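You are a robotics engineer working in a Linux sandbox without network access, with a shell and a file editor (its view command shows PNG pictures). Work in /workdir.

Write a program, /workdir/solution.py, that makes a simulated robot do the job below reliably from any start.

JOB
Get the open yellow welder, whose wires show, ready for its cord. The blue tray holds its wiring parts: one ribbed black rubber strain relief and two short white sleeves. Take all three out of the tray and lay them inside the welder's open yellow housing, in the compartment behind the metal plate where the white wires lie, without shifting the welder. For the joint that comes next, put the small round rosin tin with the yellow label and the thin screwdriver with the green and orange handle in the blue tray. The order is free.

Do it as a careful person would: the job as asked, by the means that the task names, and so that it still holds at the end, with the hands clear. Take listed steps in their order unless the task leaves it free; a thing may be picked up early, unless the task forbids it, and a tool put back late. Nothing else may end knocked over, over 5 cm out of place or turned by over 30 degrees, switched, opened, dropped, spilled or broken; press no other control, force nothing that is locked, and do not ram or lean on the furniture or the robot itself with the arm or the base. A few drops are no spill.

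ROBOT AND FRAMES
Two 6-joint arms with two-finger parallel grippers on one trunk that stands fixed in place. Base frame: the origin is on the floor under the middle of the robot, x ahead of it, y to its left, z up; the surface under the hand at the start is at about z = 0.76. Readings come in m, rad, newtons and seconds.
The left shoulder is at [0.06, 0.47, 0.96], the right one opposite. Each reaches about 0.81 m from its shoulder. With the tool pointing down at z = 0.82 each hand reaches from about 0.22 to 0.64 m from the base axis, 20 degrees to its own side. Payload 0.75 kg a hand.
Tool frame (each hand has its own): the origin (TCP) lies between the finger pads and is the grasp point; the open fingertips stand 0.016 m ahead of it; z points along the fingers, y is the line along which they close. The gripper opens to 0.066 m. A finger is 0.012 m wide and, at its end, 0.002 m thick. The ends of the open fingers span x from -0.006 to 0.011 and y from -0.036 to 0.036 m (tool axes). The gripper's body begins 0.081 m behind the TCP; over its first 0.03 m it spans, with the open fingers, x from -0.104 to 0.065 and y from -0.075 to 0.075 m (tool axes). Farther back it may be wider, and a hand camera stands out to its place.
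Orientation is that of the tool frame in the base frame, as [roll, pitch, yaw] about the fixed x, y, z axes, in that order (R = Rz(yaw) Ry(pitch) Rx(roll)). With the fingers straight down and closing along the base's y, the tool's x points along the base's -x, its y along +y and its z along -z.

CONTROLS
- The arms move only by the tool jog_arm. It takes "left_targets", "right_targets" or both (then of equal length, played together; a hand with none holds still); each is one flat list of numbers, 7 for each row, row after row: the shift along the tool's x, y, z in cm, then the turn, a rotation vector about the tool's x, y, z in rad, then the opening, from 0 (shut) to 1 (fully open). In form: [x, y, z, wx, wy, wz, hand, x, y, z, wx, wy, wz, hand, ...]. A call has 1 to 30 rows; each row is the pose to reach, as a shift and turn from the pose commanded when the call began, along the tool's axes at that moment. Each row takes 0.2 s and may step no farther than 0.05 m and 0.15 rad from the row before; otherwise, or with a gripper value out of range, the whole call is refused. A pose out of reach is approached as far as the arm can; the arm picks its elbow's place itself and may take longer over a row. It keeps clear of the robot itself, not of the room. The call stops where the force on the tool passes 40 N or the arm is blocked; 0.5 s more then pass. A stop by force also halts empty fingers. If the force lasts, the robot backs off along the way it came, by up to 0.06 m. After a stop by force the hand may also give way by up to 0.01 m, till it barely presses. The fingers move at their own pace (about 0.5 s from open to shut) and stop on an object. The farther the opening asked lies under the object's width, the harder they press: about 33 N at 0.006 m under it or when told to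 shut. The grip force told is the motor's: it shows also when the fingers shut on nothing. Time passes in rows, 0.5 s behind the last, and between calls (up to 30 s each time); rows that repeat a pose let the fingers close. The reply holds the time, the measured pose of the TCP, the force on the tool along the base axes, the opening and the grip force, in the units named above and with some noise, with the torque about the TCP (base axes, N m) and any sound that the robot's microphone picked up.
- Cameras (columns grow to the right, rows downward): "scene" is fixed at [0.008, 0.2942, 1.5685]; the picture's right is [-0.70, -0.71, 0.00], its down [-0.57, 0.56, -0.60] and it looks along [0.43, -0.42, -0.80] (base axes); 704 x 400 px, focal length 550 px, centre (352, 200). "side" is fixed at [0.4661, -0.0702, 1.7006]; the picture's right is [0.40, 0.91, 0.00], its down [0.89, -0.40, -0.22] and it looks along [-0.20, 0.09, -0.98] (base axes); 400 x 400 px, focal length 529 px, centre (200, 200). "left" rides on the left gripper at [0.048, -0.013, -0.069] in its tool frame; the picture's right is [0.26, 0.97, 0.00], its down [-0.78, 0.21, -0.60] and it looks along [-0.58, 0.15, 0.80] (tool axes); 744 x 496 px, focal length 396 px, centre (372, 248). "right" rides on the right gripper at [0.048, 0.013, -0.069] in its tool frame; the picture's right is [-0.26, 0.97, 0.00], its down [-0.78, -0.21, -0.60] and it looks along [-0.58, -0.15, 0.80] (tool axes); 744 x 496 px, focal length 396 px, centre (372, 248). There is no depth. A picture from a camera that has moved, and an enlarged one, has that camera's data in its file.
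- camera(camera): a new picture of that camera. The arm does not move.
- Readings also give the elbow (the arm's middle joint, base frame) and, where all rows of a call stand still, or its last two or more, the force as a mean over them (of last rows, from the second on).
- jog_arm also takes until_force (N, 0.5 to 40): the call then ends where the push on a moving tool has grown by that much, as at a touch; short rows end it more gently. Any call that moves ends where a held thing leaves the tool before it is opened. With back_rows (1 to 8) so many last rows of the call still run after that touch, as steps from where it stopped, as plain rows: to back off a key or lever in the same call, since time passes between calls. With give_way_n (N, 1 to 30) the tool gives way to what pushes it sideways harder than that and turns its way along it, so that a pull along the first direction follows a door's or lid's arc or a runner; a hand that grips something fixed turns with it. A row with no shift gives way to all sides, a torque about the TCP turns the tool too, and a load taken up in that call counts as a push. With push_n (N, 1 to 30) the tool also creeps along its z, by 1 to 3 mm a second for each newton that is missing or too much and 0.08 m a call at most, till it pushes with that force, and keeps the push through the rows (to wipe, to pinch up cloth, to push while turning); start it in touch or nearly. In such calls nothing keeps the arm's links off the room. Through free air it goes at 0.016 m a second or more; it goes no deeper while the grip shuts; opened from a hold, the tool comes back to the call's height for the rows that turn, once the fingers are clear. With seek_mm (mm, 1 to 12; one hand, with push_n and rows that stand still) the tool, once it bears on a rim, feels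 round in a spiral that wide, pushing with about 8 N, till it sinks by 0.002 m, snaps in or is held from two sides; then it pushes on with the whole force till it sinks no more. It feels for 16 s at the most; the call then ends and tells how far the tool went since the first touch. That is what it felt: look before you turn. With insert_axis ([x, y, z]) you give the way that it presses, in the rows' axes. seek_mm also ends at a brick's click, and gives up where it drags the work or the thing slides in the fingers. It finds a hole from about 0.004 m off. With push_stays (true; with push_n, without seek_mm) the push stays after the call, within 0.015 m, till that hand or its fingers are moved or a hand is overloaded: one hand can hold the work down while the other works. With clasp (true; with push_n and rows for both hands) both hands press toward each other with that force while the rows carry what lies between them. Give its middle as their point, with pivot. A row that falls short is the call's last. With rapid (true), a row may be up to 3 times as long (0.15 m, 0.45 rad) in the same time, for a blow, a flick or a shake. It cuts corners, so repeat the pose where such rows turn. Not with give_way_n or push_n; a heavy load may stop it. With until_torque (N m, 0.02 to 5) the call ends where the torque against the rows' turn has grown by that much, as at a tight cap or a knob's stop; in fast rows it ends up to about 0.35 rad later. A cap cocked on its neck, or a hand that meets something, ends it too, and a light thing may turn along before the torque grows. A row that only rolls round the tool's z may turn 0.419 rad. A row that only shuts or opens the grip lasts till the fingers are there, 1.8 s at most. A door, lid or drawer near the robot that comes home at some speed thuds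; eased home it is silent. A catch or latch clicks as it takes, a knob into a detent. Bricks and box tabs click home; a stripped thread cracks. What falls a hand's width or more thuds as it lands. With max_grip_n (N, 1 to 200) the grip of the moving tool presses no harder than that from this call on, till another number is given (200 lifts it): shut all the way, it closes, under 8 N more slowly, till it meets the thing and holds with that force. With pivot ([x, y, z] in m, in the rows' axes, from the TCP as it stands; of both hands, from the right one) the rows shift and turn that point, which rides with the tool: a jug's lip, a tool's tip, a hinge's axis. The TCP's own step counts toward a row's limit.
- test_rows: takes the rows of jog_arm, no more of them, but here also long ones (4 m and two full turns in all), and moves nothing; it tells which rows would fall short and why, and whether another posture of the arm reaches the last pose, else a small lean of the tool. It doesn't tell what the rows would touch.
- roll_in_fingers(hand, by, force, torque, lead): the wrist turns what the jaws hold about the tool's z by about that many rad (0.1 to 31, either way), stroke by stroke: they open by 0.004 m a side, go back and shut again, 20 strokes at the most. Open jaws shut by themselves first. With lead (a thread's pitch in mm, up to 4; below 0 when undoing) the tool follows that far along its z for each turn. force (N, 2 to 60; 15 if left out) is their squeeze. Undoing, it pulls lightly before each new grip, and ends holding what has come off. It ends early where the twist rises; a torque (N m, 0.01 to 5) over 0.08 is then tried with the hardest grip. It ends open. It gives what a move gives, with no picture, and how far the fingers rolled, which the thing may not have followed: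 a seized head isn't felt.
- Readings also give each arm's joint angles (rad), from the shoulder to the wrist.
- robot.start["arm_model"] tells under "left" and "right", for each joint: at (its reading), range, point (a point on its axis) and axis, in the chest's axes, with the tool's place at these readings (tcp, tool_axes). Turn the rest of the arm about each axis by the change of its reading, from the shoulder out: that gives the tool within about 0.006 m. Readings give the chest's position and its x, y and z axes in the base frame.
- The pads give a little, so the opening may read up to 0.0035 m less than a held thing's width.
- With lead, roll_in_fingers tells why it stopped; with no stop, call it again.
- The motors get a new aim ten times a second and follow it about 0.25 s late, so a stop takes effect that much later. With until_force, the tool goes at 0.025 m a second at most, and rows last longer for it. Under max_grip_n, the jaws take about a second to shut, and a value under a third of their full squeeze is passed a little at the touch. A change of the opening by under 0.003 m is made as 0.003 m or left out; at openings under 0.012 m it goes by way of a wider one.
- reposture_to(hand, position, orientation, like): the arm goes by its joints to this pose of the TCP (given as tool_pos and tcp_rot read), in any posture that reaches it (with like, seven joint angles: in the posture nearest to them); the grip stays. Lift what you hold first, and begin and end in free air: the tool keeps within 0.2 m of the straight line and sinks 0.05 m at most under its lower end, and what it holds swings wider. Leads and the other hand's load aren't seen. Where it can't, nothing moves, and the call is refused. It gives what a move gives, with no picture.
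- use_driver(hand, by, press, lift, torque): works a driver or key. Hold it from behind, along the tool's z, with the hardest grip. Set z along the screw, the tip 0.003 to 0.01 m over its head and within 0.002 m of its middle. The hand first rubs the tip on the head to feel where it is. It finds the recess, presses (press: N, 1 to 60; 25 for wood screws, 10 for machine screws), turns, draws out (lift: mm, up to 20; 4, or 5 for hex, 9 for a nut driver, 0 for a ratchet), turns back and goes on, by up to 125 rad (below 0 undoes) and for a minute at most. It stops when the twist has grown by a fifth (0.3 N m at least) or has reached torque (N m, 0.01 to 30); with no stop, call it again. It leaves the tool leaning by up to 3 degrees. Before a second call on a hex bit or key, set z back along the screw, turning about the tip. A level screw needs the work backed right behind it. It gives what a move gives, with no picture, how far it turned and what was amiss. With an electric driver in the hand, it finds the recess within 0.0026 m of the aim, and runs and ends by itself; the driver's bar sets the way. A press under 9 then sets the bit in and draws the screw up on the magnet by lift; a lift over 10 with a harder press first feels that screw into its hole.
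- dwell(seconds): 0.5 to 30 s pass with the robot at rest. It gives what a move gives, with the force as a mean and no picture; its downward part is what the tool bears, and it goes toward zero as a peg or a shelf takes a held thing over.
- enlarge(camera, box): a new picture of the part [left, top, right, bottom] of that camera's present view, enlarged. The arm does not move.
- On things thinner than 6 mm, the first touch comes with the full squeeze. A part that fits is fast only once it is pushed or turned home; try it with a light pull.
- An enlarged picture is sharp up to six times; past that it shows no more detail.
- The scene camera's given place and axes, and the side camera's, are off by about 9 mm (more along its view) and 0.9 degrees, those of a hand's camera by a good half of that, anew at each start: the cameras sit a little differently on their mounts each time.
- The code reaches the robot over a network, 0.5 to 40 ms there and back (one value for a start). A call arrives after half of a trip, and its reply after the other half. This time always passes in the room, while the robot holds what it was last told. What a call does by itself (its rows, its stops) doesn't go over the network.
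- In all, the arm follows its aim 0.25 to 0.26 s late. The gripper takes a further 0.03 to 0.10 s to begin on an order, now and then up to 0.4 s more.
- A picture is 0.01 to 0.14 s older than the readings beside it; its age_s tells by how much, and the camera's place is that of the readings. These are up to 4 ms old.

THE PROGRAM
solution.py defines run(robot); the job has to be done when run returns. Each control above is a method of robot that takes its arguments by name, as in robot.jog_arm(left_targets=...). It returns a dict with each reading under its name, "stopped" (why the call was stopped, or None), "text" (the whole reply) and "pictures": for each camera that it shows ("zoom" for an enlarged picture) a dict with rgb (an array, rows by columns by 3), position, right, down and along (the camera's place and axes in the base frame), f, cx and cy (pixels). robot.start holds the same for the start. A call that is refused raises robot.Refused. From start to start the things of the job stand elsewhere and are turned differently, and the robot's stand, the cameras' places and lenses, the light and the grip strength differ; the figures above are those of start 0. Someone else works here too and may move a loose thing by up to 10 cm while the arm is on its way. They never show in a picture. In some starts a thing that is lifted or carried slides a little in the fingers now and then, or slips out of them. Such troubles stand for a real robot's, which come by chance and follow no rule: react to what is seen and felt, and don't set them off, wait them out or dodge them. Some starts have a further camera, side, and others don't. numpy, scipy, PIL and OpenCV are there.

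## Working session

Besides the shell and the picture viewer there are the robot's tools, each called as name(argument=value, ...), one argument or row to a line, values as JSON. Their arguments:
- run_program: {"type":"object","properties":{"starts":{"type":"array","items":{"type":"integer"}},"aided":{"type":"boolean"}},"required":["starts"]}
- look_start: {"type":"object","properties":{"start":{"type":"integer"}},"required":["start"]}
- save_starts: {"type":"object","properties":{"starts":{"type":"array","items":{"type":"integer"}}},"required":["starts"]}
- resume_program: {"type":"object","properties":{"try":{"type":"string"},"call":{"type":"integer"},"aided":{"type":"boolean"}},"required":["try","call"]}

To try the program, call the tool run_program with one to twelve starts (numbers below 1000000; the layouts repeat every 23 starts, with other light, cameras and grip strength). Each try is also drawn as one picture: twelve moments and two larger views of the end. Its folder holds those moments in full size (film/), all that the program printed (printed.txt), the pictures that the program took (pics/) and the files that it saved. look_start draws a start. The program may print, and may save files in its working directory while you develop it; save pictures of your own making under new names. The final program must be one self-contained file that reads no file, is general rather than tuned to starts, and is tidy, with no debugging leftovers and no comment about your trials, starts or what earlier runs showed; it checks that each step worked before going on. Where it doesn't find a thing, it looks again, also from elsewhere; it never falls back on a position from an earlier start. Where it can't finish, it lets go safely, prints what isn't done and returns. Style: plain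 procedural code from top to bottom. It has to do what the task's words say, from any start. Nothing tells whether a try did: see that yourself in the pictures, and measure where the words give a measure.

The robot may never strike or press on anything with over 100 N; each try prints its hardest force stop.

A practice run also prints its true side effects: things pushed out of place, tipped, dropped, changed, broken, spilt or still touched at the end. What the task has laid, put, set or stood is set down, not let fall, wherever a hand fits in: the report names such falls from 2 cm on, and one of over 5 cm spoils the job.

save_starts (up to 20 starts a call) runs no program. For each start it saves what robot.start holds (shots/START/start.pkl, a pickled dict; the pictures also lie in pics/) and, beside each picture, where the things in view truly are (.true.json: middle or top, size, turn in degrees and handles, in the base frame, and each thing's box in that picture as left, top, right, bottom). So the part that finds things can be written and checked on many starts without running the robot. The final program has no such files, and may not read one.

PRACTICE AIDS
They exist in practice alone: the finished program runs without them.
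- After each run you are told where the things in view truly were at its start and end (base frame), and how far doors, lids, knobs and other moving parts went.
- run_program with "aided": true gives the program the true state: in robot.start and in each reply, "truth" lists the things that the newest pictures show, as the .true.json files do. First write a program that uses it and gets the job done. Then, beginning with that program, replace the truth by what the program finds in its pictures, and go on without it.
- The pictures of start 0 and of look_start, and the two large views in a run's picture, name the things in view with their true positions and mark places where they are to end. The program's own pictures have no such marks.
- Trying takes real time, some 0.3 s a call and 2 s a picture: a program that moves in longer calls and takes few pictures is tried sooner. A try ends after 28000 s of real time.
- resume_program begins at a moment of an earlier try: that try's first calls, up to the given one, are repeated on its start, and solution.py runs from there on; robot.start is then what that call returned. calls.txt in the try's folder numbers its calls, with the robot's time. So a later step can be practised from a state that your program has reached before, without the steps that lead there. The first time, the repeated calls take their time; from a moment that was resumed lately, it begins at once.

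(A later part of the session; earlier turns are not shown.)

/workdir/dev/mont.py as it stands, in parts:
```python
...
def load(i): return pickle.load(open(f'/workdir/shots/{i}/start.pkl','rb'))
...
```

View /workdir/view/a.png

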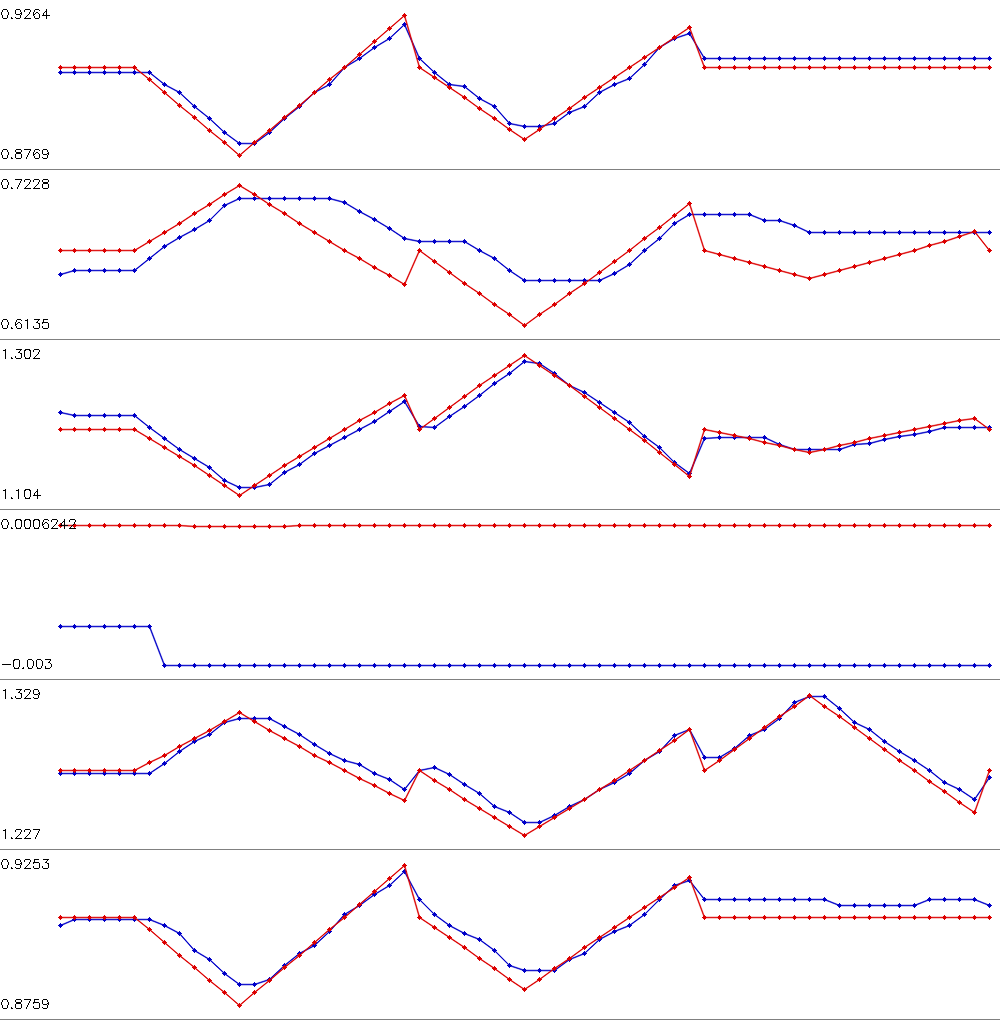

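```bash
cd /workdir; cat > dev/m0.py <<'E'
import numpy as np, cv2, pickle, time, json
from scipy.spatial.transform import Rotation as Rot
np.set_printoptions(precision=4, suppress=True, linewidth=200)
J6=[0,1,3,4,5,6]
LOG=[]
ARM={}
def rotm(v): return cv2.Rodrigues(np.asarray(v,float))[0]
def rotv(R): return Rot.from_matrix(R).as_rotvec()
def down(yaw=0,pitch=0,roll=0):
    R0=np.diag([-1.,1,-1])
    return rotm([0,0,np.radians(yaw)])@R0@rotm([0,np.radians(pitch),0])@rotm([np.radians(roll),0,0])
def setup(start):
    for h in ('left','right'):
        m=start['arm_model'][h]; o=np.array([0,0,start['chest position'][2]])
        ax=np.array(m['axis'])[J6]
        a=dict(hand=h,at=np.array(m['at'])[J6],pt=np.array(m['point'])[J6]+o,ax=ax/np.linalg.norm(ax,axis=1)[:,None],tcp=np.array(m['tcp'])+o,
               R0=Rot.from_matrix(np.array(m['tool_axes']).T).as_matrix(),rng=np.array(m['range'])[J6],open=1.0)
        a['lo']=np.array([-3,-35,-8,-4.5,-8,-5])*1e-3; a['hi']=np.array([3,8,12,4.5,2,5])*1e-3
        ARM[h]=a
    read(start)
    for a in ARM.values(): a['qc']=a['q'].copy()
def fk(a,q):
    R=np.eye(3); t=np.zeros(3); P=[];A=[]
    for i in range(6):
        P.append(R@a['pt'][i]+t); A.append(R@a['ax'][i])
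        Ri=rotm(a['ax'][i]*(q[i]-a['at'][i]))
        t=t+R@(a['pt'][i]-Ri@a['pt'][i]); R=R@Ri
    p=R@a['tcp']+t; P=np.array(P);A=np.array(A)
    return p,R@a['R0'],np.vstack([np.cross(A,p-P).T,A.T])
def ik(a,p,R,q):
    q=np.array(q,float)
    for it in range(40):
        p0,R0,J=fk(a,q); e=np.r_[p-p0,rotv(R@R0.T)]
        if np.abs(e).max()<1e-6: return q
        d=np.linalg.solve(J.T@J+1e-6*np.eye(6),J.T@e); q=np.clip(q+d*min(1,0.4/np.abs(d).max()),a['rng'][:,0],a['rng'][:,1])
    return None
def read(r):
    for h,a in ARM.items():
        a['p']=np.array(r[h+'_tool_pos'],float); a['R']=Rot.from_euler('xyz',r[h+'_tcp_rot']).as_matrix()
        q=np.array(r[h+'_joint angles'])[J6]; a['qraw']=q
        q2=ik(a,a['p'],a['R'],q); a['q']=q if q2 is None else q2
        a['gap']=r[h+'_finger_gap']; a['F']=np.array(r[h+'_wrist_force'])
    ARM['left']['last']=r
def play(robot,a,qs,op=None,**kw):
    """Commands the joint vectors qs one after another."""
    if op is not None: a['open']=op
    while qs:
        p0,R0,_=fk(a,a['qc']); rows=[]; prev=a['qc']; pp,Rp=p0,R0
        while qs and len(rows)<30*7:
            q=qs[0]
            for k in range(1,30):
                qk=prev+(q-prev)/k; p,R,_=fk(a,qk)
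                if np.linalg.norm(p-pp)<0.045 and np.linalg.norm(rotv(Rp.T@R))<0.14: break
            if k==1: qs=qs[1:]
            rows+=[*(R0.T@(p-p0)*100),*rotv(R0.T@R),a['open']]; prev,pp,Rp=qk,p,R
        r=robot.jog_arm(**{a['hand']+'_targets':[float(x) for x in rows]},**kw)
        a['qc']=prev; read(r)
        extra=[x for x in r['text'].split('\n') if not x.startswith(('left_','right_','chest','time','left joints','right joints'))]
        if r['stopped'] or extra: print('!!',r['stopped'],extra)
    LOG.append(('move',dict(r,hand=a['hand'],qc=a['qc'].copy(),q=a['q'].copy())))
    return r
def move(robot,h,p,R,op=None,step=0.03,learn=True,**kw):
    a=ARM[h]; p=np.array(p,float); w=rotv(a['R'].T@R); d=p-a['p']
    n=int(max(1,np.ceil(np.linalg.norm(d)/step),np.ceil(np.linalg.norm(w)/0.11)))
    q=a['q']; path=[q]
    for i in range(1,n+1):
        q=ik(a,a['p']+d*i/n,a['R']@rotm(w*i/n),q)
        if q is None: break
        path.append(q)
    if q is None:
        q=ik(a,p,R,np.r_[a['q'][0],0.6,1.2,a['q'][3:]])
        if q is None: print('unreachable',p); return None
        path=[a['q']+(q-a['q'])*i/n for i in range(n+1)]
    off=a['qc']-a['q']; qs=[]
    for i in range(1,n+1):
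        dq=path[i]-path[i-1]
        new=np.where(dq>4e-4,a['hi'],np.where(dq<-4e-4,a['lo'],off))
        if i==1: qs.append(path[0]+off+0.85*(new-off))
        off=new; qs.append(path[i]+off)
    if np.linalg.norm(d)>0.02 or np.linalg.norm(w)>0.1: qs.append(qs[-1])
    q0=a['q'].copy()
    r=play(robot,a,qs,op,**kw)
    if learn:
        moved=(np.abs(a['q']-q0)>0.002)&(np.sign(a['q']-q0)==np.sign(dq))
        shift=np.where(moved,(a['qc']-a['q'])-off,0)
        a['hi']=a['hi']+shift*np.where(dq>0,0.7,0.4); a['lo']=a['lo']+shift*np.where(dq<0,0.7,0.4)
    return r
def goto(robot,h,p,R,op=None,tol=0.001,tries=3,verbose=False,**kw):
    a=ARM[h]; es=[]
    for i in range(tries):
        r=move(robot,h,p,R,op,**kw)
        if r is None: return None
        e=a['p']-p; w=rotv(a['R']@R.T); es.append((e*1000).round(1))
        if np.linalg.norm(e)<tol and np.linalg.norm(w)<0.015: break
    if verbose: print(h,*es,np.degrees(w).round(1),'lo',(a['lo']*1e3).round(),'hi',(a['hi']*1e3).round())
    return r
def snap(robot,cam,tag='cam'):
    r=robot.camera(camera=cam); r['cam']=cam
    if cam in ARM: a=ARM[cam]; r.update(p=a['p'].copy(),R=a['R'].copy(),q=a['q'].copy(),gap=a['gap'],qc=a['qc'].copy())
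    LOG.append((tag,r)); return r
def zoom(robot,cam,box,tag='zoom'):
    r=robot.enlarge(camera=cam,box=[int(b) for b in box]); r['cam']=cam
    if cam in ARM: a=ARM[cam]; r.update(p=a['p'].copy(),R=a['R'].copy(),q=a['q'].copy(),gap=a['gap'])
    LOG.append((tag,r)); return r
def project(pic,P):
    d=np.array(P)-pic['position']; z=d@pic['along']
    return np.stack([pic['cx']+pic['f']*(d@pic['right'])/z,pic['cy']+pic['f']*(d@pic['down'])/z],-1)
def thing(name,r,k=0):
    return [x for x in r['truth'] if x['name']==name][k]
def dump(): pickle.dump(LOG,open('log.pkl','wb'))
E
cat > dev/e3.py <<'E'
def run(robot):
    st=robot.start; LOG.append(('start',st)); setup(st)
    goto(robot,'right',[0.33,-0.3,1.0],down(),verbose=True)
    w=np.array(thing('open welder',st)['centre']); g=w+[0.01,-0.05,0]
    t=np.array(thing('parts tray',st)['centre']); tin=np.array(thing('rosin tin lid',st)['centre'])
    rng=np.random.default_rng(1)
    camp=np.array([0.048,-0.013,-0.069]); look=np.array([-0.58+0.25,0.15,0.80+0.1]); look/=np.linalg.norm(look)
    n=0
    for target,dist,cnt in [((g+t)/2,0.28,8),(g,0.17,12),(t,0.18,8),(tin,0.17,3)]:
        k=0
        while k<cnt:
            R=down(rng.uniform(-110,60),rng.uniform(-25,25),rng.uniform(-20,20))
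            p=target-R@(camp+look*dist)
            q=ik(ARM['left'],p,R,[0.8,0.6,1.2,0,1.3,0.8])
            if q is None or q[2]<0.4 or q[4]>1.8 or p[2]<0.85: continue
            goto(robot,'left',p,R,verbose=True); snap(robot,'left'); k+=1
    dump()
E
cat dev/m0.py dev/e3.py > solution.py
```

```text
(no output)
```

run_program(
  starts=[2],
  aided=true,
)

```text
start 2: the program ran to its end; ended at 162 s after 111 calls; force stops 0; side effects: none; picture: runs/005_start2/film.png
truly, at the start (base frame, m): spare strain relief middle [0.32, 0.03, 0.772], turned -90.0 degrees; open welder middle [0.423, 0.113, 0.786], turned -90.0 degrees; insulating sleeve middle [0.32, 0.06, 0.766], turned 0.0 degrees; insulating sleeve middle [0.32, 0.085, 0.766], turned 0.0 degrees; rosin tin middle [0.34, 0.19, 0.77], turned -90.0 degrees; parts tray middle [0.315, 0.059, 0.772], turned -90.0 degrees; small screwdriver middle [0.448, -0.192, 0.766], turned 28.0 degrees; rosin tin lid middle [0.34, 0.19, 0.779], turned -90.0 degrees; heater plate middle [0.597, -0.159, 0.771], turned -92.0 degrees; short screw middle [0.585, 0.16, 0.762], turned 20.0 degrees; housing cover middle [0.648, 0.194, 0.808], turned -86.0 degrees; heater plate middle [0.666, -0.177, 0.771], turned -91.0 degrees; closed welder middle [0.644, 0.268, 0.786], turned -86.0 degrees; short screw middle [0.61, 0.44, 0.762], turned 160.0 degrees; short screw middle [0.58, -0.405, 0.762], turned -70.0 degrees
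truly, at the end (base frame, m): spare strain relief middle [0.32, 0.03, 0.772], turned -90.0 degrees; open welder middle [0.423, 0.113, 0.786], turned -90.0 degrees; insulating sleeve middle [0.32, 0.06, 0.766], turned 0.0 degrees; insulating sleeve middle [0.32, 0.085, 0.766], turned 0.0 degrees; rosin tin middle [0.34, 0.19, 0.77], turned -90.0 degrees; parts tray middle [0.315, 0.059, 0.772], turned -90.0 degrees; small screwdriver middle [0.448, -0.192, 0.766], turned 28.0 degrees; rosin tin lid middle [0.34, 0.19, 0.779], turned -90.0 degrees; short screw middle [0.585, 0.16, 0.762], turned 20.0 degrees; housing cover middle [0.648, 0.194, 0.808], turned -86.0 degrees; short screw middle [0.58, -0.405, 0.762], turned -70.0 degrees; heater plate middle [0.597, -0.159, 0.771], turned -92.0 degrees; long-nose pliers middle [0.664, -0.367, 0.766], turned -35.0 degrees; closed welder middle [0.644, 0.268, 0.786], turned -86.0 degrees; pliers handle middle [0.66, -0.33, 0.766], turned to 0.0 degrees (shut 0.0, open 28.0); housing cover middle [0.717, 0.028, 0.773], turned -82.0 degrees
truly, parts that move: pliers handle turns from 0 (shut) to 28 (open) degrees: 0 at the start, 0 to 0 on the way, 0 at the end
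.2 -3.1] [ 0.7  0.2 -0.9] [ 0.3 -0.1  0.1] lo [ -2. -29.  -6.   6.  -5.  -1.] hi [ 1. 11.  9.  3. -3. -1.]
left [ 0.  -1.  -1.1] [ 0.6  0.  -0.2] [-0.1 -0.1 -0.1] lo [ -2. -29.  -9.   5.   0.  -1.] hi [ 0. 11.  7.  2.  6. -1.]
left [ 0.6  0.2 -0.3] [ 0.3 -0.  -0.3] lo [ -2. -34.   8.   5.  -6.  -1.] hi [ 0.  2. 17.  2. -6. -1.]
left [-1.8  1.3 -0.3] [-1.3  0.9 -0.4] [-0.5  0.2  0.4] [-0.1 -0.1 -0.3] lo [ -2. -32.   6.   9. -10.  -4.] hi [ 0.  3. 14.  8. -8. -3.]
left [ 0.  -0.9 -1.9] [-0.8 -1.5 -1.6] [-0.1 -2.1 -0.3] [-0.4 -0.   0.1] lo [ -2. -46.  17.   7. -18.   1.] hi [  0. -10.  20.   5. -15.   7.]
left [-0.9 -0.4  2.2] [-1.7  0.5  2.4] [-0.8  0.3  3.4] [-0.3 -0.2  0.2] lo [ -3. -36.  -7.   7.  -5.  -8.] hi [-1. -5. -2.  5. -5. -1.]
left [ 2.5 -2.2  7.9] [ 1.8 -1.2  3.4] [ 1.3 -2.2  2.9] [-0.5 -0.2  0.2] lo [ -4. -33.   3.   7.  -5.  -8.] hi [-1.  2.  8.  6. -5. -2.]
left [ 1.3 -0.9  0.3] [ 0.6 -1.2 -1.5] [-1.1  2.1 -7.7] [ 0.7  0.6 -0.3] lo [ -2. -42.  20.   2.  -9.  -3.] hi [  2.  -8.  19.   3. -12.   0.]
left [-0.   2.6  2. ] [-0.9  3.1  0.6] [-0.8  3.1 -1.3] [ 0.  -0.  -0.3] lo [ -2. -29.  12.  10.  -9.  -4.] hi [  2.   3.   7.  10. -12.  -0.]
left [-2.3  2.5 -2.5] [-2.4  2.6 -2.6] [-1.5  2.9 -2.5] [ 0.  -0.1  0.1] lo [ -5. -29.  12.  12.  -9. -14.] hi [  0.   3.   7.  13. -12.  -6.]
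left [-1.5  2.3 -2.8] [-1.4  0.9 -1.5] [-0.5  0.5 -0.8] [-0.1  0.2  0.2] lo [ -5. -27.  -4.  12.  -4. -12.] hi [ 0.  5. -3. 13. -3. -3.]
left [0.1 0.  1.4] [ 0.4 -0.5  2.2] [ 0.4 -0.8  2.8] [-0.5 -0.2  0. ] lo [ -5. -27.  -9.  11.   1. -10.] hi [ 1.  5. -6. 12.  5. -2.]
left [-1.8  0.6  2.6] [-0.6 -0.1  0.8] [ 0.7 -1.   0.5] [-0.2  0.1  0.2] lo [ -5. -23. -13.   7.   1. -10.] hi [-0. 14. -8.  9.  6. -2.]
left [ 1.7 -1.6 -0.5] [ 0.8 -2.  -0.5] [ 1.5 -1.5 -0.3] [-0.1 -0.1  0. ] lo [ -4. -23. -13.   8.   1. -10.] hi [-0. 14. -8.  9.  6. -2.]
left [ 3.5 -2.9  2. ] [ 2.2 -0.6  0.2] [0.4 0.6 0.4] [-0.  -0.   0.2] lo [ -3. -30.  -2.   8.  -7.  -9.] hi [ 0.  9. 10.  9.  1.  0.]
left [-1.   0.8 -1.3] [ 0.5  0.6 -1. ] [-0.4  0.5 -0.9] [ 0.2 -0.   0. ] lo [ -3. -30.  -5.   6.  -7.  -6.] hi [1. 9. 9. 8. 2. 2.]
left [-0.7 -0.8  0.3] [-0.  -0.3  0.4] [-0.1  0.2  0.2] lo [ -3. -29.  -4.   4.  -8.  -3.] hi [ 1. 10.  9.  4. -0.  7.]
left [-0.8 -0.   1.5] [-0.3  0.4  1.5] [ 2.2 -0.2  1.4] [-0.4 -0.5  0.2] lo [ -4. -29.  -4.   3.  -5.  -4.] hi [ 0. 10.  9.  2.  0.  6.]
left [ 0.6  0.8 -0.3] [ 0.5  0.7 -0.4] [ 0.1 -0.   0. ] lo [ -3. -29.  -4.   3.  -5.  -8.] hi [ 2. 10.  9.  3.  0.  0.]
```

```bash
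cd /workdir; python3 - <<'E'
import pickle,numpy as np,cv2
L=pickle.load(open('/workdir/runs/005_start2/log.pkl','rb'))
c=[r['pictures']['left']['rgb'] for t,r in L if t=='cam']
c=[cv2.putText(cv2.resize(a,(298,198),interpolation=cv2.INTER_AREA),str(i),(4,20),0,0.7,(255,0,0),2) for i,a in enumerate(c)][:30]
cv2.imwrite('/workdir/view/b.png',np.vstack([np.hstack(c[k:k+5]) for k in range(0,30,5)])[...,::-1])
E
```

```text
(no output)
```

View /workdir/view/b.png

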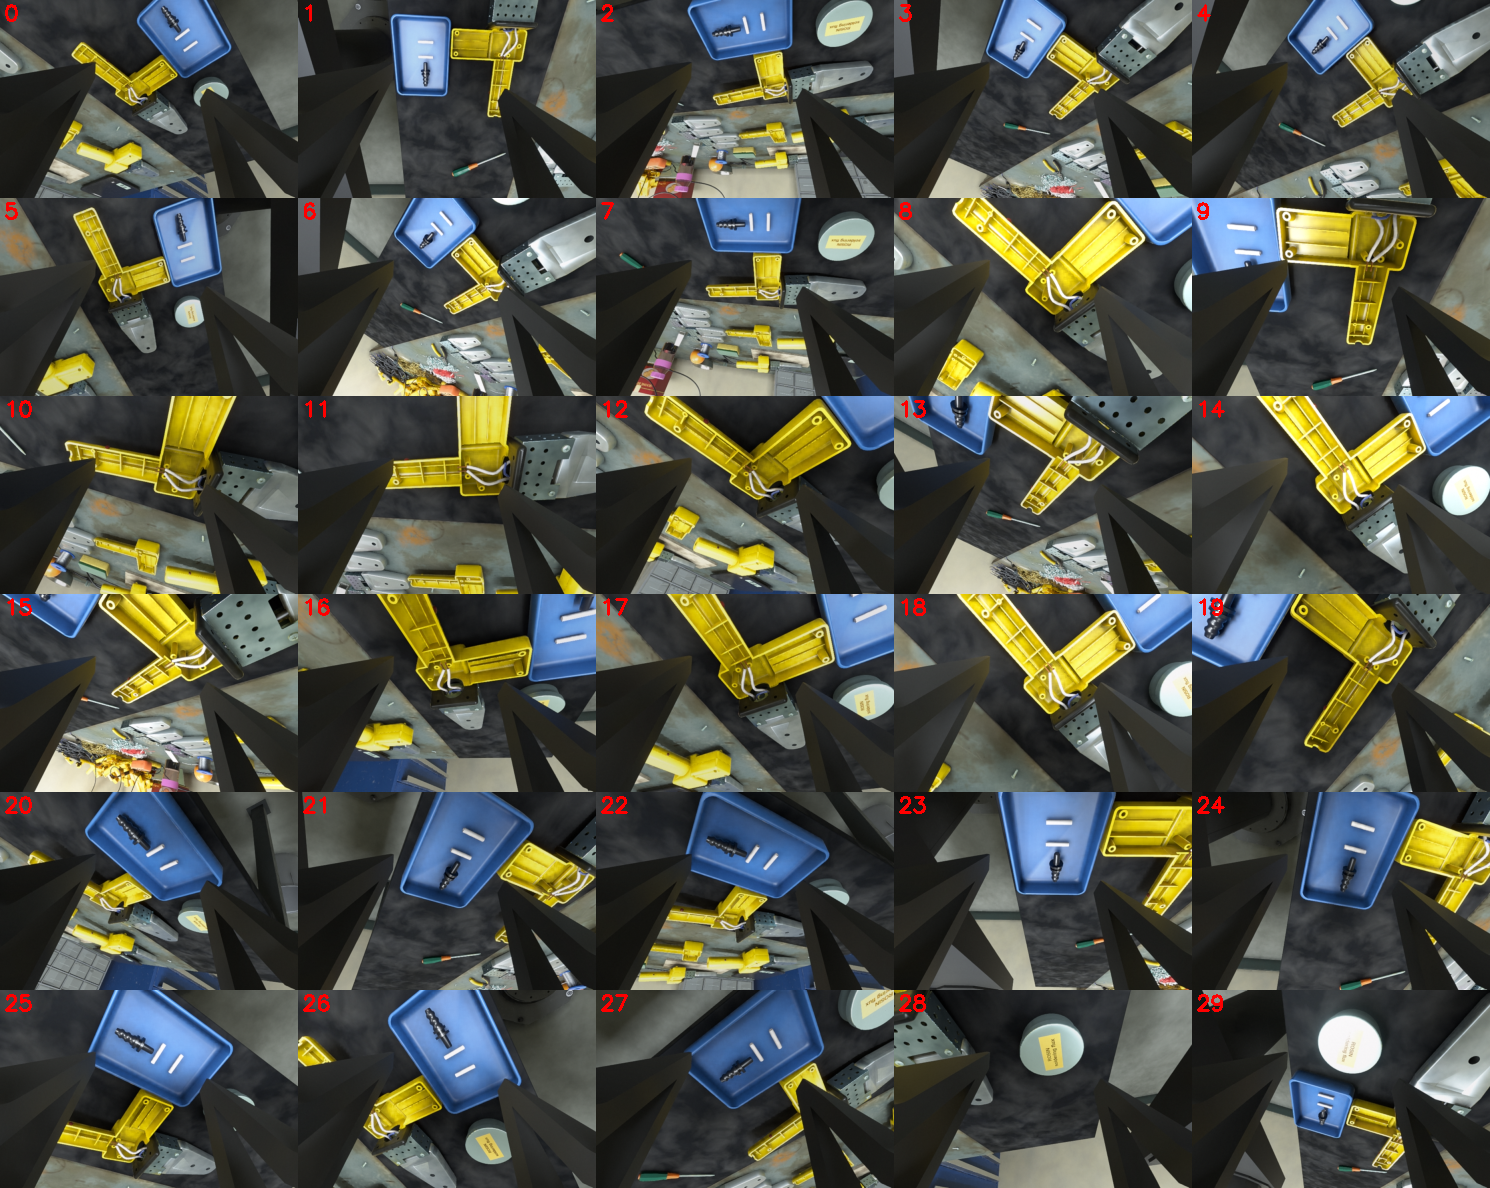

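```bash
cd /workdir; cat > dev/sfm.py <<'E'
import pickle,numpy as np,cv2,sys
from scipy.spatial.transform import Rotation as Rot
from scipy.optimize import least_squares
from scipy.sparse import lil_matrix
np.set_printoptions(precision=2,suppress=True,linewidth=200)
def camR(p): return np.c_[p['right'],p['down'],p['along']]
def K(p): return np.array([[p['f'],0,p['cx']-0.5],[0,p['f'],p['cy']-0.5],[0,0,1]])
def Hplane(p,R,c,x0,y0,res,z):
    # ortho pixel (u,v) -> image ; world x = x0 - v*res ; y = y0 - u*res
    M=np.array([[0,-res,x0-c[0]],[-res,0,y0-c[1]],[0,0,z-c[2]]])
    return K(p)@R.T@M
def fingermask(hand):
    m=np.full((496,744),255,np.uint8)
    for P in ([[0,190],[245,140],[250,200],[110,496],[0,496]],[[744,370],[520,200],[485,245],[540,496],[744,496]]):
        P=np.array(P); 
        if hand=='right': P[:,0]=744-P[:,0]
        cv2.fillPoly(m,[P],0)
    return cv2.erode(m,np.ones((21,21),np.uint8))
def run(views,center,size=1000,res=0.0006):
    sift=cv2.SIFT_create(nfeatures=5000,contrastThreshold=0.012); F=[]
    for hand,p in views:
        R=Rot.from_matrix(camR(p)).as_matrix(); c=p['position']
        H=Hplane(p,R,c,center[0]+size*res/2,center[1]+size*res/2,res,0.77)
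        g=cv2.cvtColor(p['rgb'],cv2.COLOR_RGB2GRAY); g=(255*(cv2.GaussianBlur(g.astype(np.float32),(0,0),0.7)/255)**0.7).astype(np.uint8)
        o=cv2.warpPerspective(g,H,(size,size),flags=cv2.WARP_INVERSE_MAP|cv2.INTER_CUBIC)
        m=cv2.warpPerspective(fingermask(hand) if hand in('left','right') else np.full(g.shape,255,np.uint8),H,(size,size),flags=cv2.WARP_INVERSE_MAP|cv2.INTER_NEAREST)
        vv,uu=np.mgrid[:size,:size]; m[(H[2,0]*uu+H[2,1]*vv+H[2,2])<0.02]=0
        m=cv2.erode(m,np.ones((15,15),np.uint8))
        kp=[k for k in sift.detect(o,m) if k.size<14]; seen=set(); k2=[]
        for k in kp:
            if k.pt in seen: continue
            seen.add(k.pt); k.angle=0; k2.append(k)
        kp,d=sift.compute(o,k2); xy=np.array([k.pt for k in kp]); u=np.c_[xy,np.ones(len(xy))]@H.T; u=u[:,:2]/u[:,2:]
        F.append((xy*res,u,d))
    n=len(views); par={}
    def find(x):
        while par.setdefault(x,x)!=x: par[x]=par[par[x]]; x=par[x]
        return x
    bf=cv2.BFMatcher()
    for i in range(n):
        for j in range(i+1,n):
            mk=(np.linalg.norm(F[i][0][:,None]-F[j][0][None],axis=2)<0.06).astype(np.uint8)
            M=[m[0] for m in bf.knnMatch(F[i][2],F[j][2],2,mask=mk) if len(m)==2 and m[0].distance<0.72*m[1].distance]
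            if len(M)<20: continue
            a=F[i][1][[m.queryIdx for m in M]]; b=F[j][1][[m.trainIdx for m in M]]
            na=cv2.undistortPoints(a[:,None],K(views[i][1]),None)[:,0]; nb=cv2.undistortPoints(b[:,None],K(views[j][1]),None)[:,0]
            E,inl=cv2.findEssentialMat(na,nb,np.eye(3),cv2.RANSAC,0.999,1.0/396)
            if inl is None or inl.sum()<18: continue
            for m,k in zip(M,inl[:,0]):
                if k: par[find((i,m.queryIdx))]=find((j,m.trainIdx))
    T={}
    for x in list(par): T.setdefault(find(x),[]).append(x)
    T=[t for t in T.values() if len(t)>=3 and len({a for a,b in t})==len(t)]
    ci=np.array([a for t in T for a,b in t]); pi=np.array([k for k,t in enumerate(T) for _ in t]); uv=np.array([F[a][1][b] for t in T for a,b in t])
    print('tracks',len(T),'obs',len(ci),np.bincount(ci,minlength=n))
    Rs=np.array([Rot.from_matrix(camR(p)).as_matrix() for h,p in views]); cs=np.array([p['position'] for h,p in views]); R0=Rs.copy(); c0=cs.copy()
    f=np.array([p['f'] for h,p in views])[ci]; nrm=(uv-np.array([[p['cx']-.5,p['cy']-.5] for h,p in views])[ci])/f[:,None]
    d=np.einsum('nij,nj->ni',Rs[ci],np.c_[nrm,np.ones(len(nrm))]); P=cs[ci]+d*((0.77-cs[ci,2])/d[:,2])[:,None]
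    X=np.array([np.bincount(pi,P[:,k]) for k in range(3)]).T/np.bincount(pi)[:,None]
    for it in range(40):
        D=X[pi]-cs[ci]; Y=np.einsum('nji,nj->ni',Rs[ci],D); r=(Y[:,:2]/Y[:,2:]-nrm)*f[:,None]
        s=max(0.6,20*0.7**it); w=1/(1+(r**2).sum(1)/s**2)
        A=np.zeros((len(ci),2,3)); A[:,0,0]=A[:,1,1]=1/Y[:,2]; A[:,:,2]=-Y[:,:2]/Y[:,2:]**2; A*=f[:,None,None]
        Jx=np.einsum('nak,njk->naj',A,Rs[ci]); Jc=np.concatenate([np.cross(Jx,D[:,None,:]),-Jx],2)
        Hxx=np.zeros((len(X),3,3)); np.add.at(Hxx,pi,np.einsum('n,nai,naj->nij',w,Jx,Jx)); Hxx+=np.eye(3)*1e3
        bx=np.zeros((len(X),3)); np.add.at(bx,pi,np.einsum('n,nai,na->ni',w,Jx,r))
        Hcc=np.zeros((n,6,6)); np.add.at(Hcc,ci,np.einsum('n,nai,naj->nij',w,Jc,Jc)); bc=np.zeros((n,6)); np.add.at(bc,ci,np.einsum('n,nai,na->ni',w,Jc,r))
        pw=np.r_[[1/0.05**2]*3,[1/0.01**2]*3]*0.3; Hcc+=np.diag(pw); bc+=pw*np.c_[Rot.from_matrix(Rs@R0.transpose(0,2,1)).as_rotvec(),cs-c0]
        W=np.zeros((len(X),n,6,3)); W[pi,ci]=np.einsum('n,nai,naj->nij',w,Jc,Jx); W=W.reshape(len(X),n*6,3); Hi=np.linalg.inv(Hxx); WH=W@Hi
        Sm=-np.tensordot(WH,W,([0,2],[0,2]))
        for k in range(n): Sm[6*k:6*k+6,6*k:6*k+6]+=Hcc[k]
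        dc=-np.linalg.solve(Sm,bc.ravel()-np.einsum('pij,pj->i',WH,bx)); dx=-np.einsum('pij,pj->pi',Hi,bx+np.einsum('pij,i->pj',W,dc)); dc=dc.reshape(n,6)
        Rs=Rot.from_rotvec(dc[:,:3]).as_matrix()@Rs; cs=cs+dc[:,3:]; X=X+dx
    e=np.linalg.norm(r,axis=1); print('median err',np.median(e),'inl',(e<1.5).mean())
    good=np.bincount(pi,e<1)>=3
    return Rs,cs,X[good],np.bincount(ci,e<1.5,minlength=n)
if __name__=='__main__':
    L=pickle.load(open(sys.argv[1]+'/log.pkl','rb')); recs=[r for t,r in L if t=='cam']
    views=[(r['cam'],r['pictures'][r['cam']]) for r in recs]
    w=[x for x in L[0][1]['truth'] if x['name']=='open welder'][0]['centre']
    Rs,cs,X,cnt=run(views,[w[0]-0.02,w[1]-0.05])
    pickle.dump((Rs,cs,X,cnt),open(sys.argv[1]+'/sfm.pkl','wb'))
    print(cnt, np.histogram(X[:,2],bins=np.arange(0.74,0.82,0.004))[0])
E
time python3 dev/sfm.py runs/005_start2
```

```text
tracks 498 obs 2467 [123  97 142 129 107 117 113 134  91  65  64  83  85  60  59  51  44  97  53  68  41  57  56  44  68 107 110  88  21  41  52]
median err 0.3154873411752882 inl 0.8577219294689907
[110.  84. 126. 115.  94.  98. 103. 117.  72.  53.  50.  74.  68.  46.  49.  48.  40.  84.  44.  59.  33.  45.  51.  36.  52.  95.  94.  76.  21.  33.  46.] [ 0  0  0  0 10 70 20 15 37 17 14 56 43 48 43  5  8  0  1]
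real	0m22.423s
user	0m21.779s
sys	0m2.182s
```

```bash
cd /workdir; cat > dev/align.py <<'E'
import sys; sys.path.insert(0,'/workdir/dev')
from sfm import *
def triang(obs,Rs,cs,views):
    A=np.zeros((3,3)); b=np.zeros(3); ds=[]
    for i,u in obs:
        d=Rs[i]@np.linalg.solve(K(views[i][1]),[u[0],u[1],1]); d/=np.linalg.norm(d); M=np.eye(3)-np.outer(d,d); A+=M; b+=M@cs[i]; ds.append((M,cs[i]))
    X=np.linalg.solve(A,b); return X,np.array([np.linalg.norm(M@(X-c)) for M,c in ds])
def proj(i,X,Rs,cs,views):
    u=(np.asarray(X)-cs[i])@Rs[i]@K(views[i][1]).T; return u[...,:2]/u[...,2:]
def ortho(i,Rs,cs,views,x0,y0,res,size,z):
    H=Hplane(views[i][1],Rs[i],cs[i],x0,y0,res,z)
    return cv2.warpPerspective(views[i][1]['rgb'],H,size,flags=cv2.WARP_INVERSE_MAP|cv2.INTER_CUBIC)
if __name__=='__main__':
    d=sys.argv[1]; L=pickle.load(open(d+'/log.pkl','rb')); recs=[r for t,r in L if t=='cam']; views=[(r['cam'],r['pictures'][r['cam']]) for r in recs]
    Rs,cs,X,cnt=pickle.load(open(d+'/sfm.pkl','rb'))
    rng=np.random.default_rng(0); P=X[X[:,2]<0.775]; best=None
    for k in range(3000):
        s=P[rng.choice(len(P),3,replace=False)]; n=np.cross(s[1]-s[0],s[2]-s[0]); n/=np.linalg.norm(n); inl=np.abs((P-s[0])@n)<0.0007
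        if best is None or inl.sum()>best.sum(): best=inl
    c=P[best].mean(0); n=np.linalg.svd(P[best]-c)[2][2]; n*=np.sign(n[2]); print('plane',best.sum(),c*1000,n*57.3,np.ptp(P[best],axis=0))
    G=Rot.align_vectors([[0,0,1]],[n])[0].as_matrix(); t=np.r_[c[:2],0.76]-G@c
    Rs=G@Rs; cs=cs@G.T+t; X=X@G.T+t
    pickle.dump((Rs,cs,X),open(d+'/sfm1.pkl','wb'))
    cv2.imwrite('/workdir/view/a.png',np.hstack([ortho(i,Rs,cs,views,0.5,0.25,0.0004,(750,650),0.785) for i in (1,2)])[...,::-1])
E
python3 dev/align.py runs/005_start2
```

```text
plane 70 [514.5   57.47 762.41] [-0.64 -0.2  57.3 ] [0.41 0.59 0.01]
```

View /workdir/view/a.png

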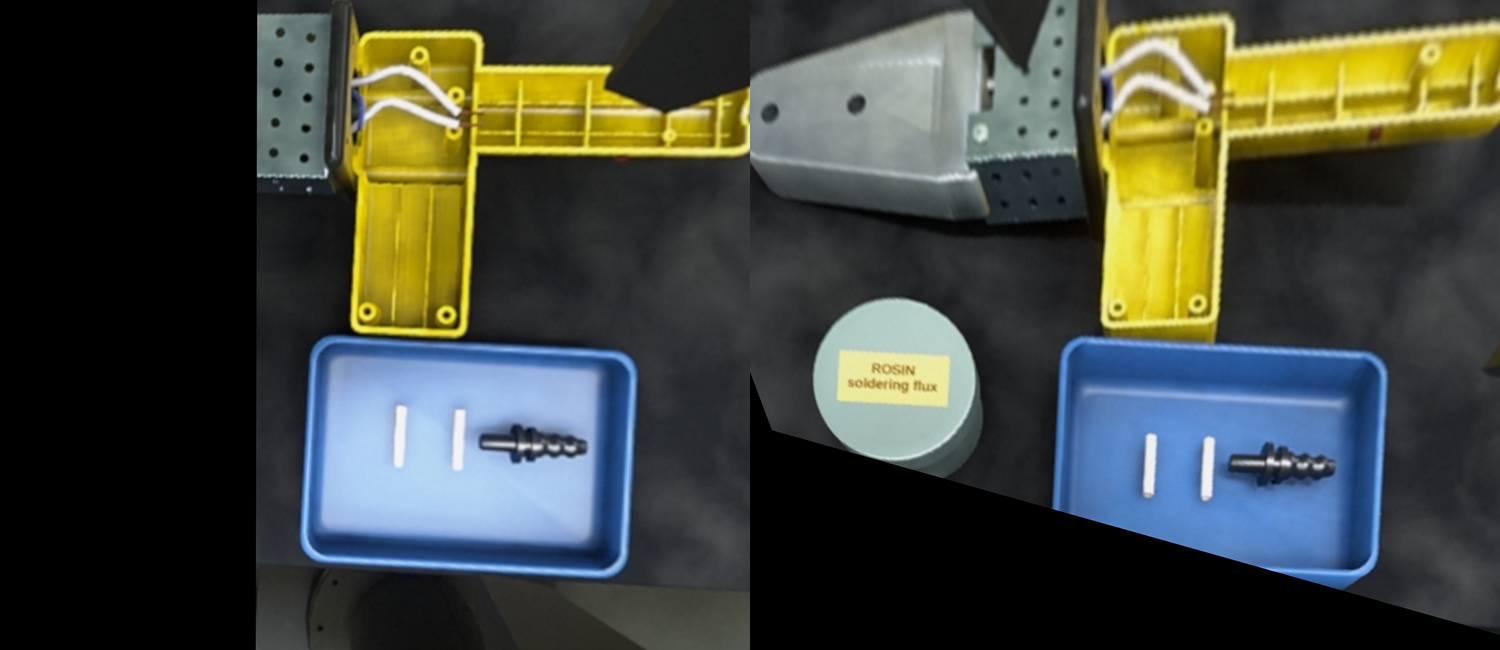

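```bash
cd /workdir; cat > dev/align2.py <<'E'
import sys; sys.path.insert(0,'/workdir/dev')
from align import *
d='runs/005_start2'; L=pickle.load(open(d+'/log.pkl','rb')); recs=[r for t,r in L if t=='cam']; views=[(r['cam'],r['pictures'][r['cam']]) for r in recs]
Rs,cs,X=pickle.load(open(d+'/sfm1.pkl','rb'))
np.set_printoptions(precision=4,suppress=True)
def blob(i,P,kind):
    rgb=views[i][1]['rgb'].astype(int); u=proj(i,P,Rs,cs,views)
    if not(20<u[0]<724 and 20<u[1]<476) or fingermask('left')[int(u[1]),int(u[0])]==0: return None
    m=(rgb[...,0]>0.88*rgb[...,2])&(rgb.min(2)>110) if kind=='w' else (rgb[...,0]-rgb[...,2]>25)
    n,lab,st,ce=cv2.connectedComponentsWithStats(m.astype(np.uint8)); 
    k=1+np.argmin(np.linalg.norm(ce[1:]-u,axis=1)+1e3*(st[1:,4]<60))
    if np.linalg.norm(ce[k]-u)>25 or st[k,0]==0 or st[k,1]==0 or st[k,0]+st[k,2]>=744: return None
    c=max(cv2.findContours((lab==k).astype(np.uint8),cv2.RETR_EXTERNAL,cv2.CHAIN_APPROX_NONE)[0],key=len)[:,0].astype(float)
    H=Hplane(views[i][1],Rs[i],cs[i],0,0,1e-4,P[2]); o=np.c_[c,np.ones(len(c))]@np.linalg.inv(H).T; o=o[:,:2]/o[:,2:]
    cc=cv2.minAreaRect(o.astype(np.float32))[0]; v=H@[cc[0],cc[1],1]; return v[:2]/v[2]
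src=[];dst=[]
for P,T,kind in [([0.325,0.067,0.7665],[0.32,0.06,0.7665],'w'),([0.326,0.091,0.7665],[0.32,0.085,0.7665],'w'),([0.349,0.193,0.783],[0.34,0.19,0.783],'y')]:
    obs=[(i,blob(i,P,kind)) for i in range(len(views))]; obs=[o for o in obs if o[1] is not None]
    for k in range(6):
        Y,e=triang(obs,Rs,cs,views); obs=[o for o,x in zip(obs,e) if x<max(0.0005,0.6*e.max())]
    print(Y,len(obs),e.max()); src.append(Y); dst.append(T)
for z in (0.783,0.785,0.787):
    M=np.ones((1300,1500),bool)
    for i in (0,1,3,4,5,26,25):
        rgb=views[i][1]['rgb'].astype(np.float32); b=((rgb[...,2]-rgb[...,0]>25)).astype(np.uint8); n,lab,st,ce=cv2.connectedComponentsWithStats(b); k=1+st[1:,4].argmax()
        hull=np.zeros_like(b); cv2.fillConvexPoly(hull,cv2.convexHull(np.argwhere(lab==k)[:,::-1]),255); hull|=~fingermask('left')
        H=Hplane(views[i][1],Rs[i],cs[i],0.5,0.25,0.0002,z); M&=cv2.warpPerspective(hull,H,(1500,1300),flags=cv2.WARP_INVERSE_MAP|cv2.INTER_LINEAR,borderValue=255)>127
    n,lab,st,ce=cv2.connectedComponentsWithStats(M.astype(np.uint8)); k=lab[900,900]
    (u,v),(a,b),an=cv2.minAreaRect(np.argwhere(lab==k)[:,::-1]); print(z,0.5-v*2e-4,0.25-u*2e-4,a*0.2,b*0.2,an)
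E
python3 dev/align2.py
```

```text
[0.3225 0.0638 0.767 ] 18 0.0003081008878766357
[0.3239 0.0889 0.7668] 20 0.0002923177429352411
[0.35   0.1936 0.7834] 7 0.0003162790177813199
0.783 0.3171776123046875 0.06222065429687498 135.27495117187502 94.20123291015625 3.0733325481414795
0.785 0.31720986328125 0.0626119140625 134.09471435546877 92.53430786132813 3.070863962173462
0.787 0.31711396484375 0.06273726806640625 132.131103515625 90.78342895507814 3.1108405590057373
```

```bash
cd /workdir; cat > dev/align3.py <<'E'
import sys; sys.path.insert(0,'/workdir/dev')
from align import *
d='runs/005_start2'; L=pickle.load(open(d+'/log.pkl','rb')); recs=[r for t,r in L if t=='cam']; views=[(r['cam'],r['pictures'][r['cam']]) for r in recs]
Rs,cs,X=pickle.load(open(d+'/sfm1.pkl','rb'))
s=1/1.009; G=Rot.from_euler('z',3.15,degrees=True).as_matrix(); a=np.array([0.3232,0.07635,0.76]); b=np.array([0.32,0.0725,0.76])
f=lambda P:(P-a)@G.T*s+b
print(f(np.array([[0.35,0.1936,0.7834],[0.3172,0.0627,0.785]]))*1000)
Rs=G@Rs; cs=f(cs); X=f(X); pickle.dump((Rs,cs,X),open(d+'/sfm2.pkl','wb'))
exec(open('dev/m0.py').read()); setup(L[0][1]); A=ARM['left']
np.set_printoptions(precision=1,suppress=True)
def model(x,r):
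    q=r['q']+x[:6]; p,R,J=fk(A,r['q'])
    g=J[:3].T@np.array([0,0,-1.]); q=q+g*x[12:18]
    p,R,J=fk(A,q); pic=r['pictures']['left']; Rc=r['R'].T@Rot.from_matrix(camR(pic)).as_matrix(); tc=r['R'].T@(pic['position']-r['p'])
    return p+R@(tc+x[6:9])+x[18:21], R@rotm(x[9:12])@Rc
def res(x,pr):
    o=[]
    for r,Rt,ct in zip(recs,Rs,cs):
        c,R=model(x,r); o+=[*(c-ct)*1e3,*rotv(R@Rt.T)*200]
    return np.r_[o,x/pr]
for name,pr in [('none',np.full(21,1e-7)),('offs',np.r_[[.1]*6,[.01]*3,[.02]*3,[1e-7]*9]),('offs+flex',np.r_[[.1]*6,[.01]*3,[.02]*3,[.3]*6,[1e-7]*3]),('all',np.r_[[.1]*6,[.01]*3,[.02]*3,[.3]*6,[.01]*3])]:
    o=least_squares(res,np.zeros(21),args=(pr,),x_scale=pr); e=o.fun[:-21].reshape(-1,6)
    print(name,'rms mm',np.sqrt((e[:,:3]**2).mean(0)),'deg',np.sqrt((e[:,3:]**2).mean(0))/200*57.3,o.x*1000)
print(np.c_[e[:,:3],e[:,3:]/200*57.3,np.array([r['qc']-r['q'] for r in recs])*1e3][:16])
E
python3 dev/align3.py
```

```text
[[340.14 189.99 783.19]
 [314.81  58.67 784.78]]
none rms mm [3.7 4.3 3.1] deg [0.6 1.1 3.6] [-0.  0.  0.  0. -0.  0.  0. -0.  0. -0.  0. -0.  0.  0.  0. -0. -0.  0. -0. -0. -0.]
offs rms mm [0.3 0.4 0.4] deg [0.1 0.1 0.1] [-3.1  3.1 -7.2 10.2  8.5 57.8  2.7 -2.2  4.  -2.3 -1.7 -2.  -0.   0.   0.   0.   0.  -0.  -0.   0.  -0. ]
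offs+flex rms mm [0.3 0.4 0.4] deg [0.1 0.1 0.1] [-3.2 -1.1 -7.8 10.3  9.  57.7  2.7 -2.3  4.3 -2.2 -1.7 -2.  -0.   7.5  1.9  7.7 11.4 -0.5 -0.   0.  -0. ]
all rms mm [0.3 0.3 0.4] deg [0.1 0.1 0.1] [-4.3 -0.4 -9.5 10.1 10.6 56.7  2.6 -2.3  3.8 -2.2 -1.2 -2.   0.   7.7 -2.3 -3.6 15.8 -0.2 -0.8  0.  -0.9]
[[ -0.4  -0.2  -0.3   0.   -0.   -0.1  -1.    4.8  -4.7   4.9   0.7  -3.2]
 [ -0.7  -0.6  -0.3   0.1  -0.   -0.   -0.3   5.1   9.    1.6  -3.8  -1.7]
 [ -0.3   0.1  -0.6   0.1  -0.   -0.   -5.2   7.5  -3.7  10.4  -5.4  -9.8]
 [ -0.3  -0.2   0.2  -0.1  -0.1  -0.   -2.1  11.1 -10.2   6.    6.6  -4. ]
 [ -0.6  -0.3   0.5  -0.1  -0.1   0.   -3.5  10.1  -9.2   7.2   3.6   0.9]
 [ -0.3   0.    0.2  -0.1  -0.2  -0.1   1.8  12.7 -13.9  -0.    6.9   2.5]
 [  0.3  -0.2   0.1  -0.2  -0.1   0.   -1.5  15.1   5.    3.3  -3.3  -4.8]
 [ -0.6   0.4  -0.5   0.1  -0.1   0.   -2.3  13.2 -10.9  10.1   1.3  -6. ]
 [  0.4   0.2   0.3  -0.1  -0.    0.1   1.5 -25.5   9.7   1.3  -8.3   1. ]
 [ -0.2  -0.1   0.    0.1   0.    0.    1.7 -37.2   8.7   2.1 -10.1  -1.1]
 [  0.6   0.2   0.3   0.    0.    0.1  -1.3  14.2  -7.1   1.8   0.4   4.2]
 [ -0.1  -0.1   0.1  -0.   -0.1  -0.   -1.3 -30.5   3.8   2.4  -3.9   0. ]
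 [  0.1   0.3   0.1   0.1   0.    0.   -2.1 -32.9  -5.1   8.9  -3.9  -5.6]
 [  0.4  -0.    0.1  -0.1  -0.    0.   -1.9   9.7  -8.9   3.5   6.1   0.3]
 [ -0.1  -0.2   0.   -0.   -0.1  -0.   -3.   -1.7  15.1   7.1 -10.5  -1.3]
 [  0.8   0.1   0.1  -0.    0.    0.1  -1.5   5.6   2.8   6.3  -8.5  -0.7]]
```

```bash
cd /workdir; cat > dev/sweep.py <<'E'
import sys; sys.path.insert(0,'/workdir/dev')
from align import *
d='runs/005_start2'; L=pickle.load(open(d+'/log.pkl','rb')); recs=[r for t,r in L if t=='cam']; views=[(r['cam'],r['pictures'][r['cam']]) for r in recs]
Rs,cs,X=pickle.load(open(d+'/sfm2.pkl','rb'))
x0,y0,res,size=0.495,0.12,0.00025,(440,560)
ids=[1,3,4,6,8,9,10,11,12,13,14,15,17,18,19,25,26]
G={}
for i in ids:
    g=np.log(views[i][1]['rgb'].astype(np.float32)+12); G[i]=np.dstack([g[...,1],g[...,2]*0.5])
zs=np.arange(0.758,0.816,0.0007); C=[]
for z in zs:
    O=[];W=[]
    for i in ids:
        H=Hplane(views[i][1],Rs[i],cs[i],x0,y0,res,z)
        o=cv2.warpPerspective(G[i],H,size,flags=cv2.WARP_INVERSE_MAP|cv2.INTER_LINEAR); m=cv2.warpPerspective(fingermask('left'),H,size,flags=cv2.WARP_INVERSE_MAP|cv2.INTER_NEAREST)>0
        o=cv2.GaussianBlur(o,(0,0),1.0); o=o-cv2.GaussianBlur(o,(0,0),4); o/=np.sqrt(cv2.GaussianBlur((o**2).sum(2),(0,0),4)+1e-5)[...,None]
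        O.append(o*m[...,None])
    O=np.array(O); S=O.mean(0); sc=np.array([cv2.GaussianBlur((o*(S-o/len(O))).sum(2),(0,0),3) for o in O]); C.append(np.sort(sc,0)[-9:].mean(0))
C=np.array(C); Z=zs[C.argmax(0)]; np.save('dev/Z.npy',Z)
col=cv2.applyColorMap(((Z-0.76)/0.05*255).clip(0,255).astype(np.uint8),cv2.COLORMAP_TURBO)
vv,uu=np.mgrid[:size[1],:size[0]]; P=np.dstack([x0-vv*res,y0-uu*res,cv2.medianBlur(Z.astype(np.float32),5)]); T=[]
for i in (1,3,4,8,9,13,14,18,19):
    u=proj(i,P,Rs,cs,views).astype(np.float32); T.append(cv2.remap(views[i][1]['rgb'],u[...,0],u[...,1],cv2.INTER_LINEAR))
T=np.median(T,0).astype(np.uint8)[...,::-1]
im=np.hstack([cv2.resize(a,None,fx=1.6,fy=1.6) for a in (T,col)])
for x in np.arange(0.36,0.491,0.01): v=int((x0-x)/res*1.6); cv2.putText(im,'%.2f'%x,(0,v+4),0,0.45,(255,255,255)); cv2.line(im,(40,v),(55,v),(255,255,255)); cv2.line(im,(704,v),(720,v),(255,255,255))
for y in np.arange(0.02,0.111,0.01):
    for o in (0,704): u=o+int((y0-y)/res*1.6); cv2.putText(im,'%.2f'%y,(u-15,14),0,0.45,(255,255,255)); cv2.line(im,(u,18),(u,30),(255,255,255))
cv2.imwrite('view/a.png',im)
print('    ',np.arange(100,35,-4))
for x in np.arange(480,360,-5): print(x,np.array([int(round(Z[int((x0-x/1e3)/res),int((y0-y/1e3)/res)]*1000-760)) for y in np.arange(100,35,-4)]))
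E
python3 dev/sweep.py
```

```text
     [100  96  92  88  84  80  76  72  68  64  60  56  52  48  44  40  36]
480 [27 27 28 29 29 30 30 31 31 32 47 22  9 48 30 47 48]
475 [29 30 30 28 28  9  9 10 32 32 18 18 11 42 34 53 51]
470 [24 53 29 29 30 27 -1 42 32 32 30 31 31 31 32 32 33]
465 [34 36 35 29 24  9 16  8 32 32 32 33 34 34 34 35 35]
460 [35 37 38 37  8 27 16 26 27 26 25 24 25 29 37 31 27]
455 [33 33 39 37 35 36 34 28 28 26 25 19 26 29 27 21 21]
450 [34 35 35 35 33 32 34 32 28 26 23 12 43 29 23 25 24]
445 [33 35 34 34 36 34 34 33  2 26 24 25 25 29 29 26 26]
440 [ 5  9 11  7 37 35 27 27 28 26 27 27 28 29 29 30 30]
435 [ 9 14  5 11 10 11 20 33  7 32 32 32 32 33 34 34 34]
430 [ 8  9  9  9 10 11 11 12 13 32 11 34 35 -1 37 37  2]
425 [11 11 12 13 13 13 14 14 15 32 11 29  7 -1 30 -1 -1]
420 [14 55 16 11 21 20 16 12 32 32 30 33  4 33  4  5  0]
415 [15 14 16 11 16 21 17 23 32 32 18 49 49 25 53 17  0]
410 [16 14 16 10 30 21 17 12 32 32 18 21  5 -1 53  6 -2]
405 [15 37 16 11 17 21 17 23 32 32 -2 11  0 -1 -1 16  0]
400 [16 14 16 22 16 21 22 12 32 32 18  4  2  0  1  0  2]
395 [12 15 16 10 17 21 17 12 32 32 18 13  2  1  3  3 -1]
390 [11 16 16 11 30 20 17 12 32 32 18 14 48 45 47  4  3]
385 [11 15 16 23 30 21 17 12 32 32 18 10 46  0 46  1 23]
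380 [11 34 16 11 30 21 17 23 32 32 19 11 30 34 41 46  6]
375 [27 43 16  8 30 20 17 30 32 32 20 21 18 22 21 27 30]
370 [27 12 41 16 18 21 30 31 32 32 20 10  3 12  1 -2  0]
365 [27 27 28 29 29 30 30 31 32 32 38 11 39  6  4 23  8]
```

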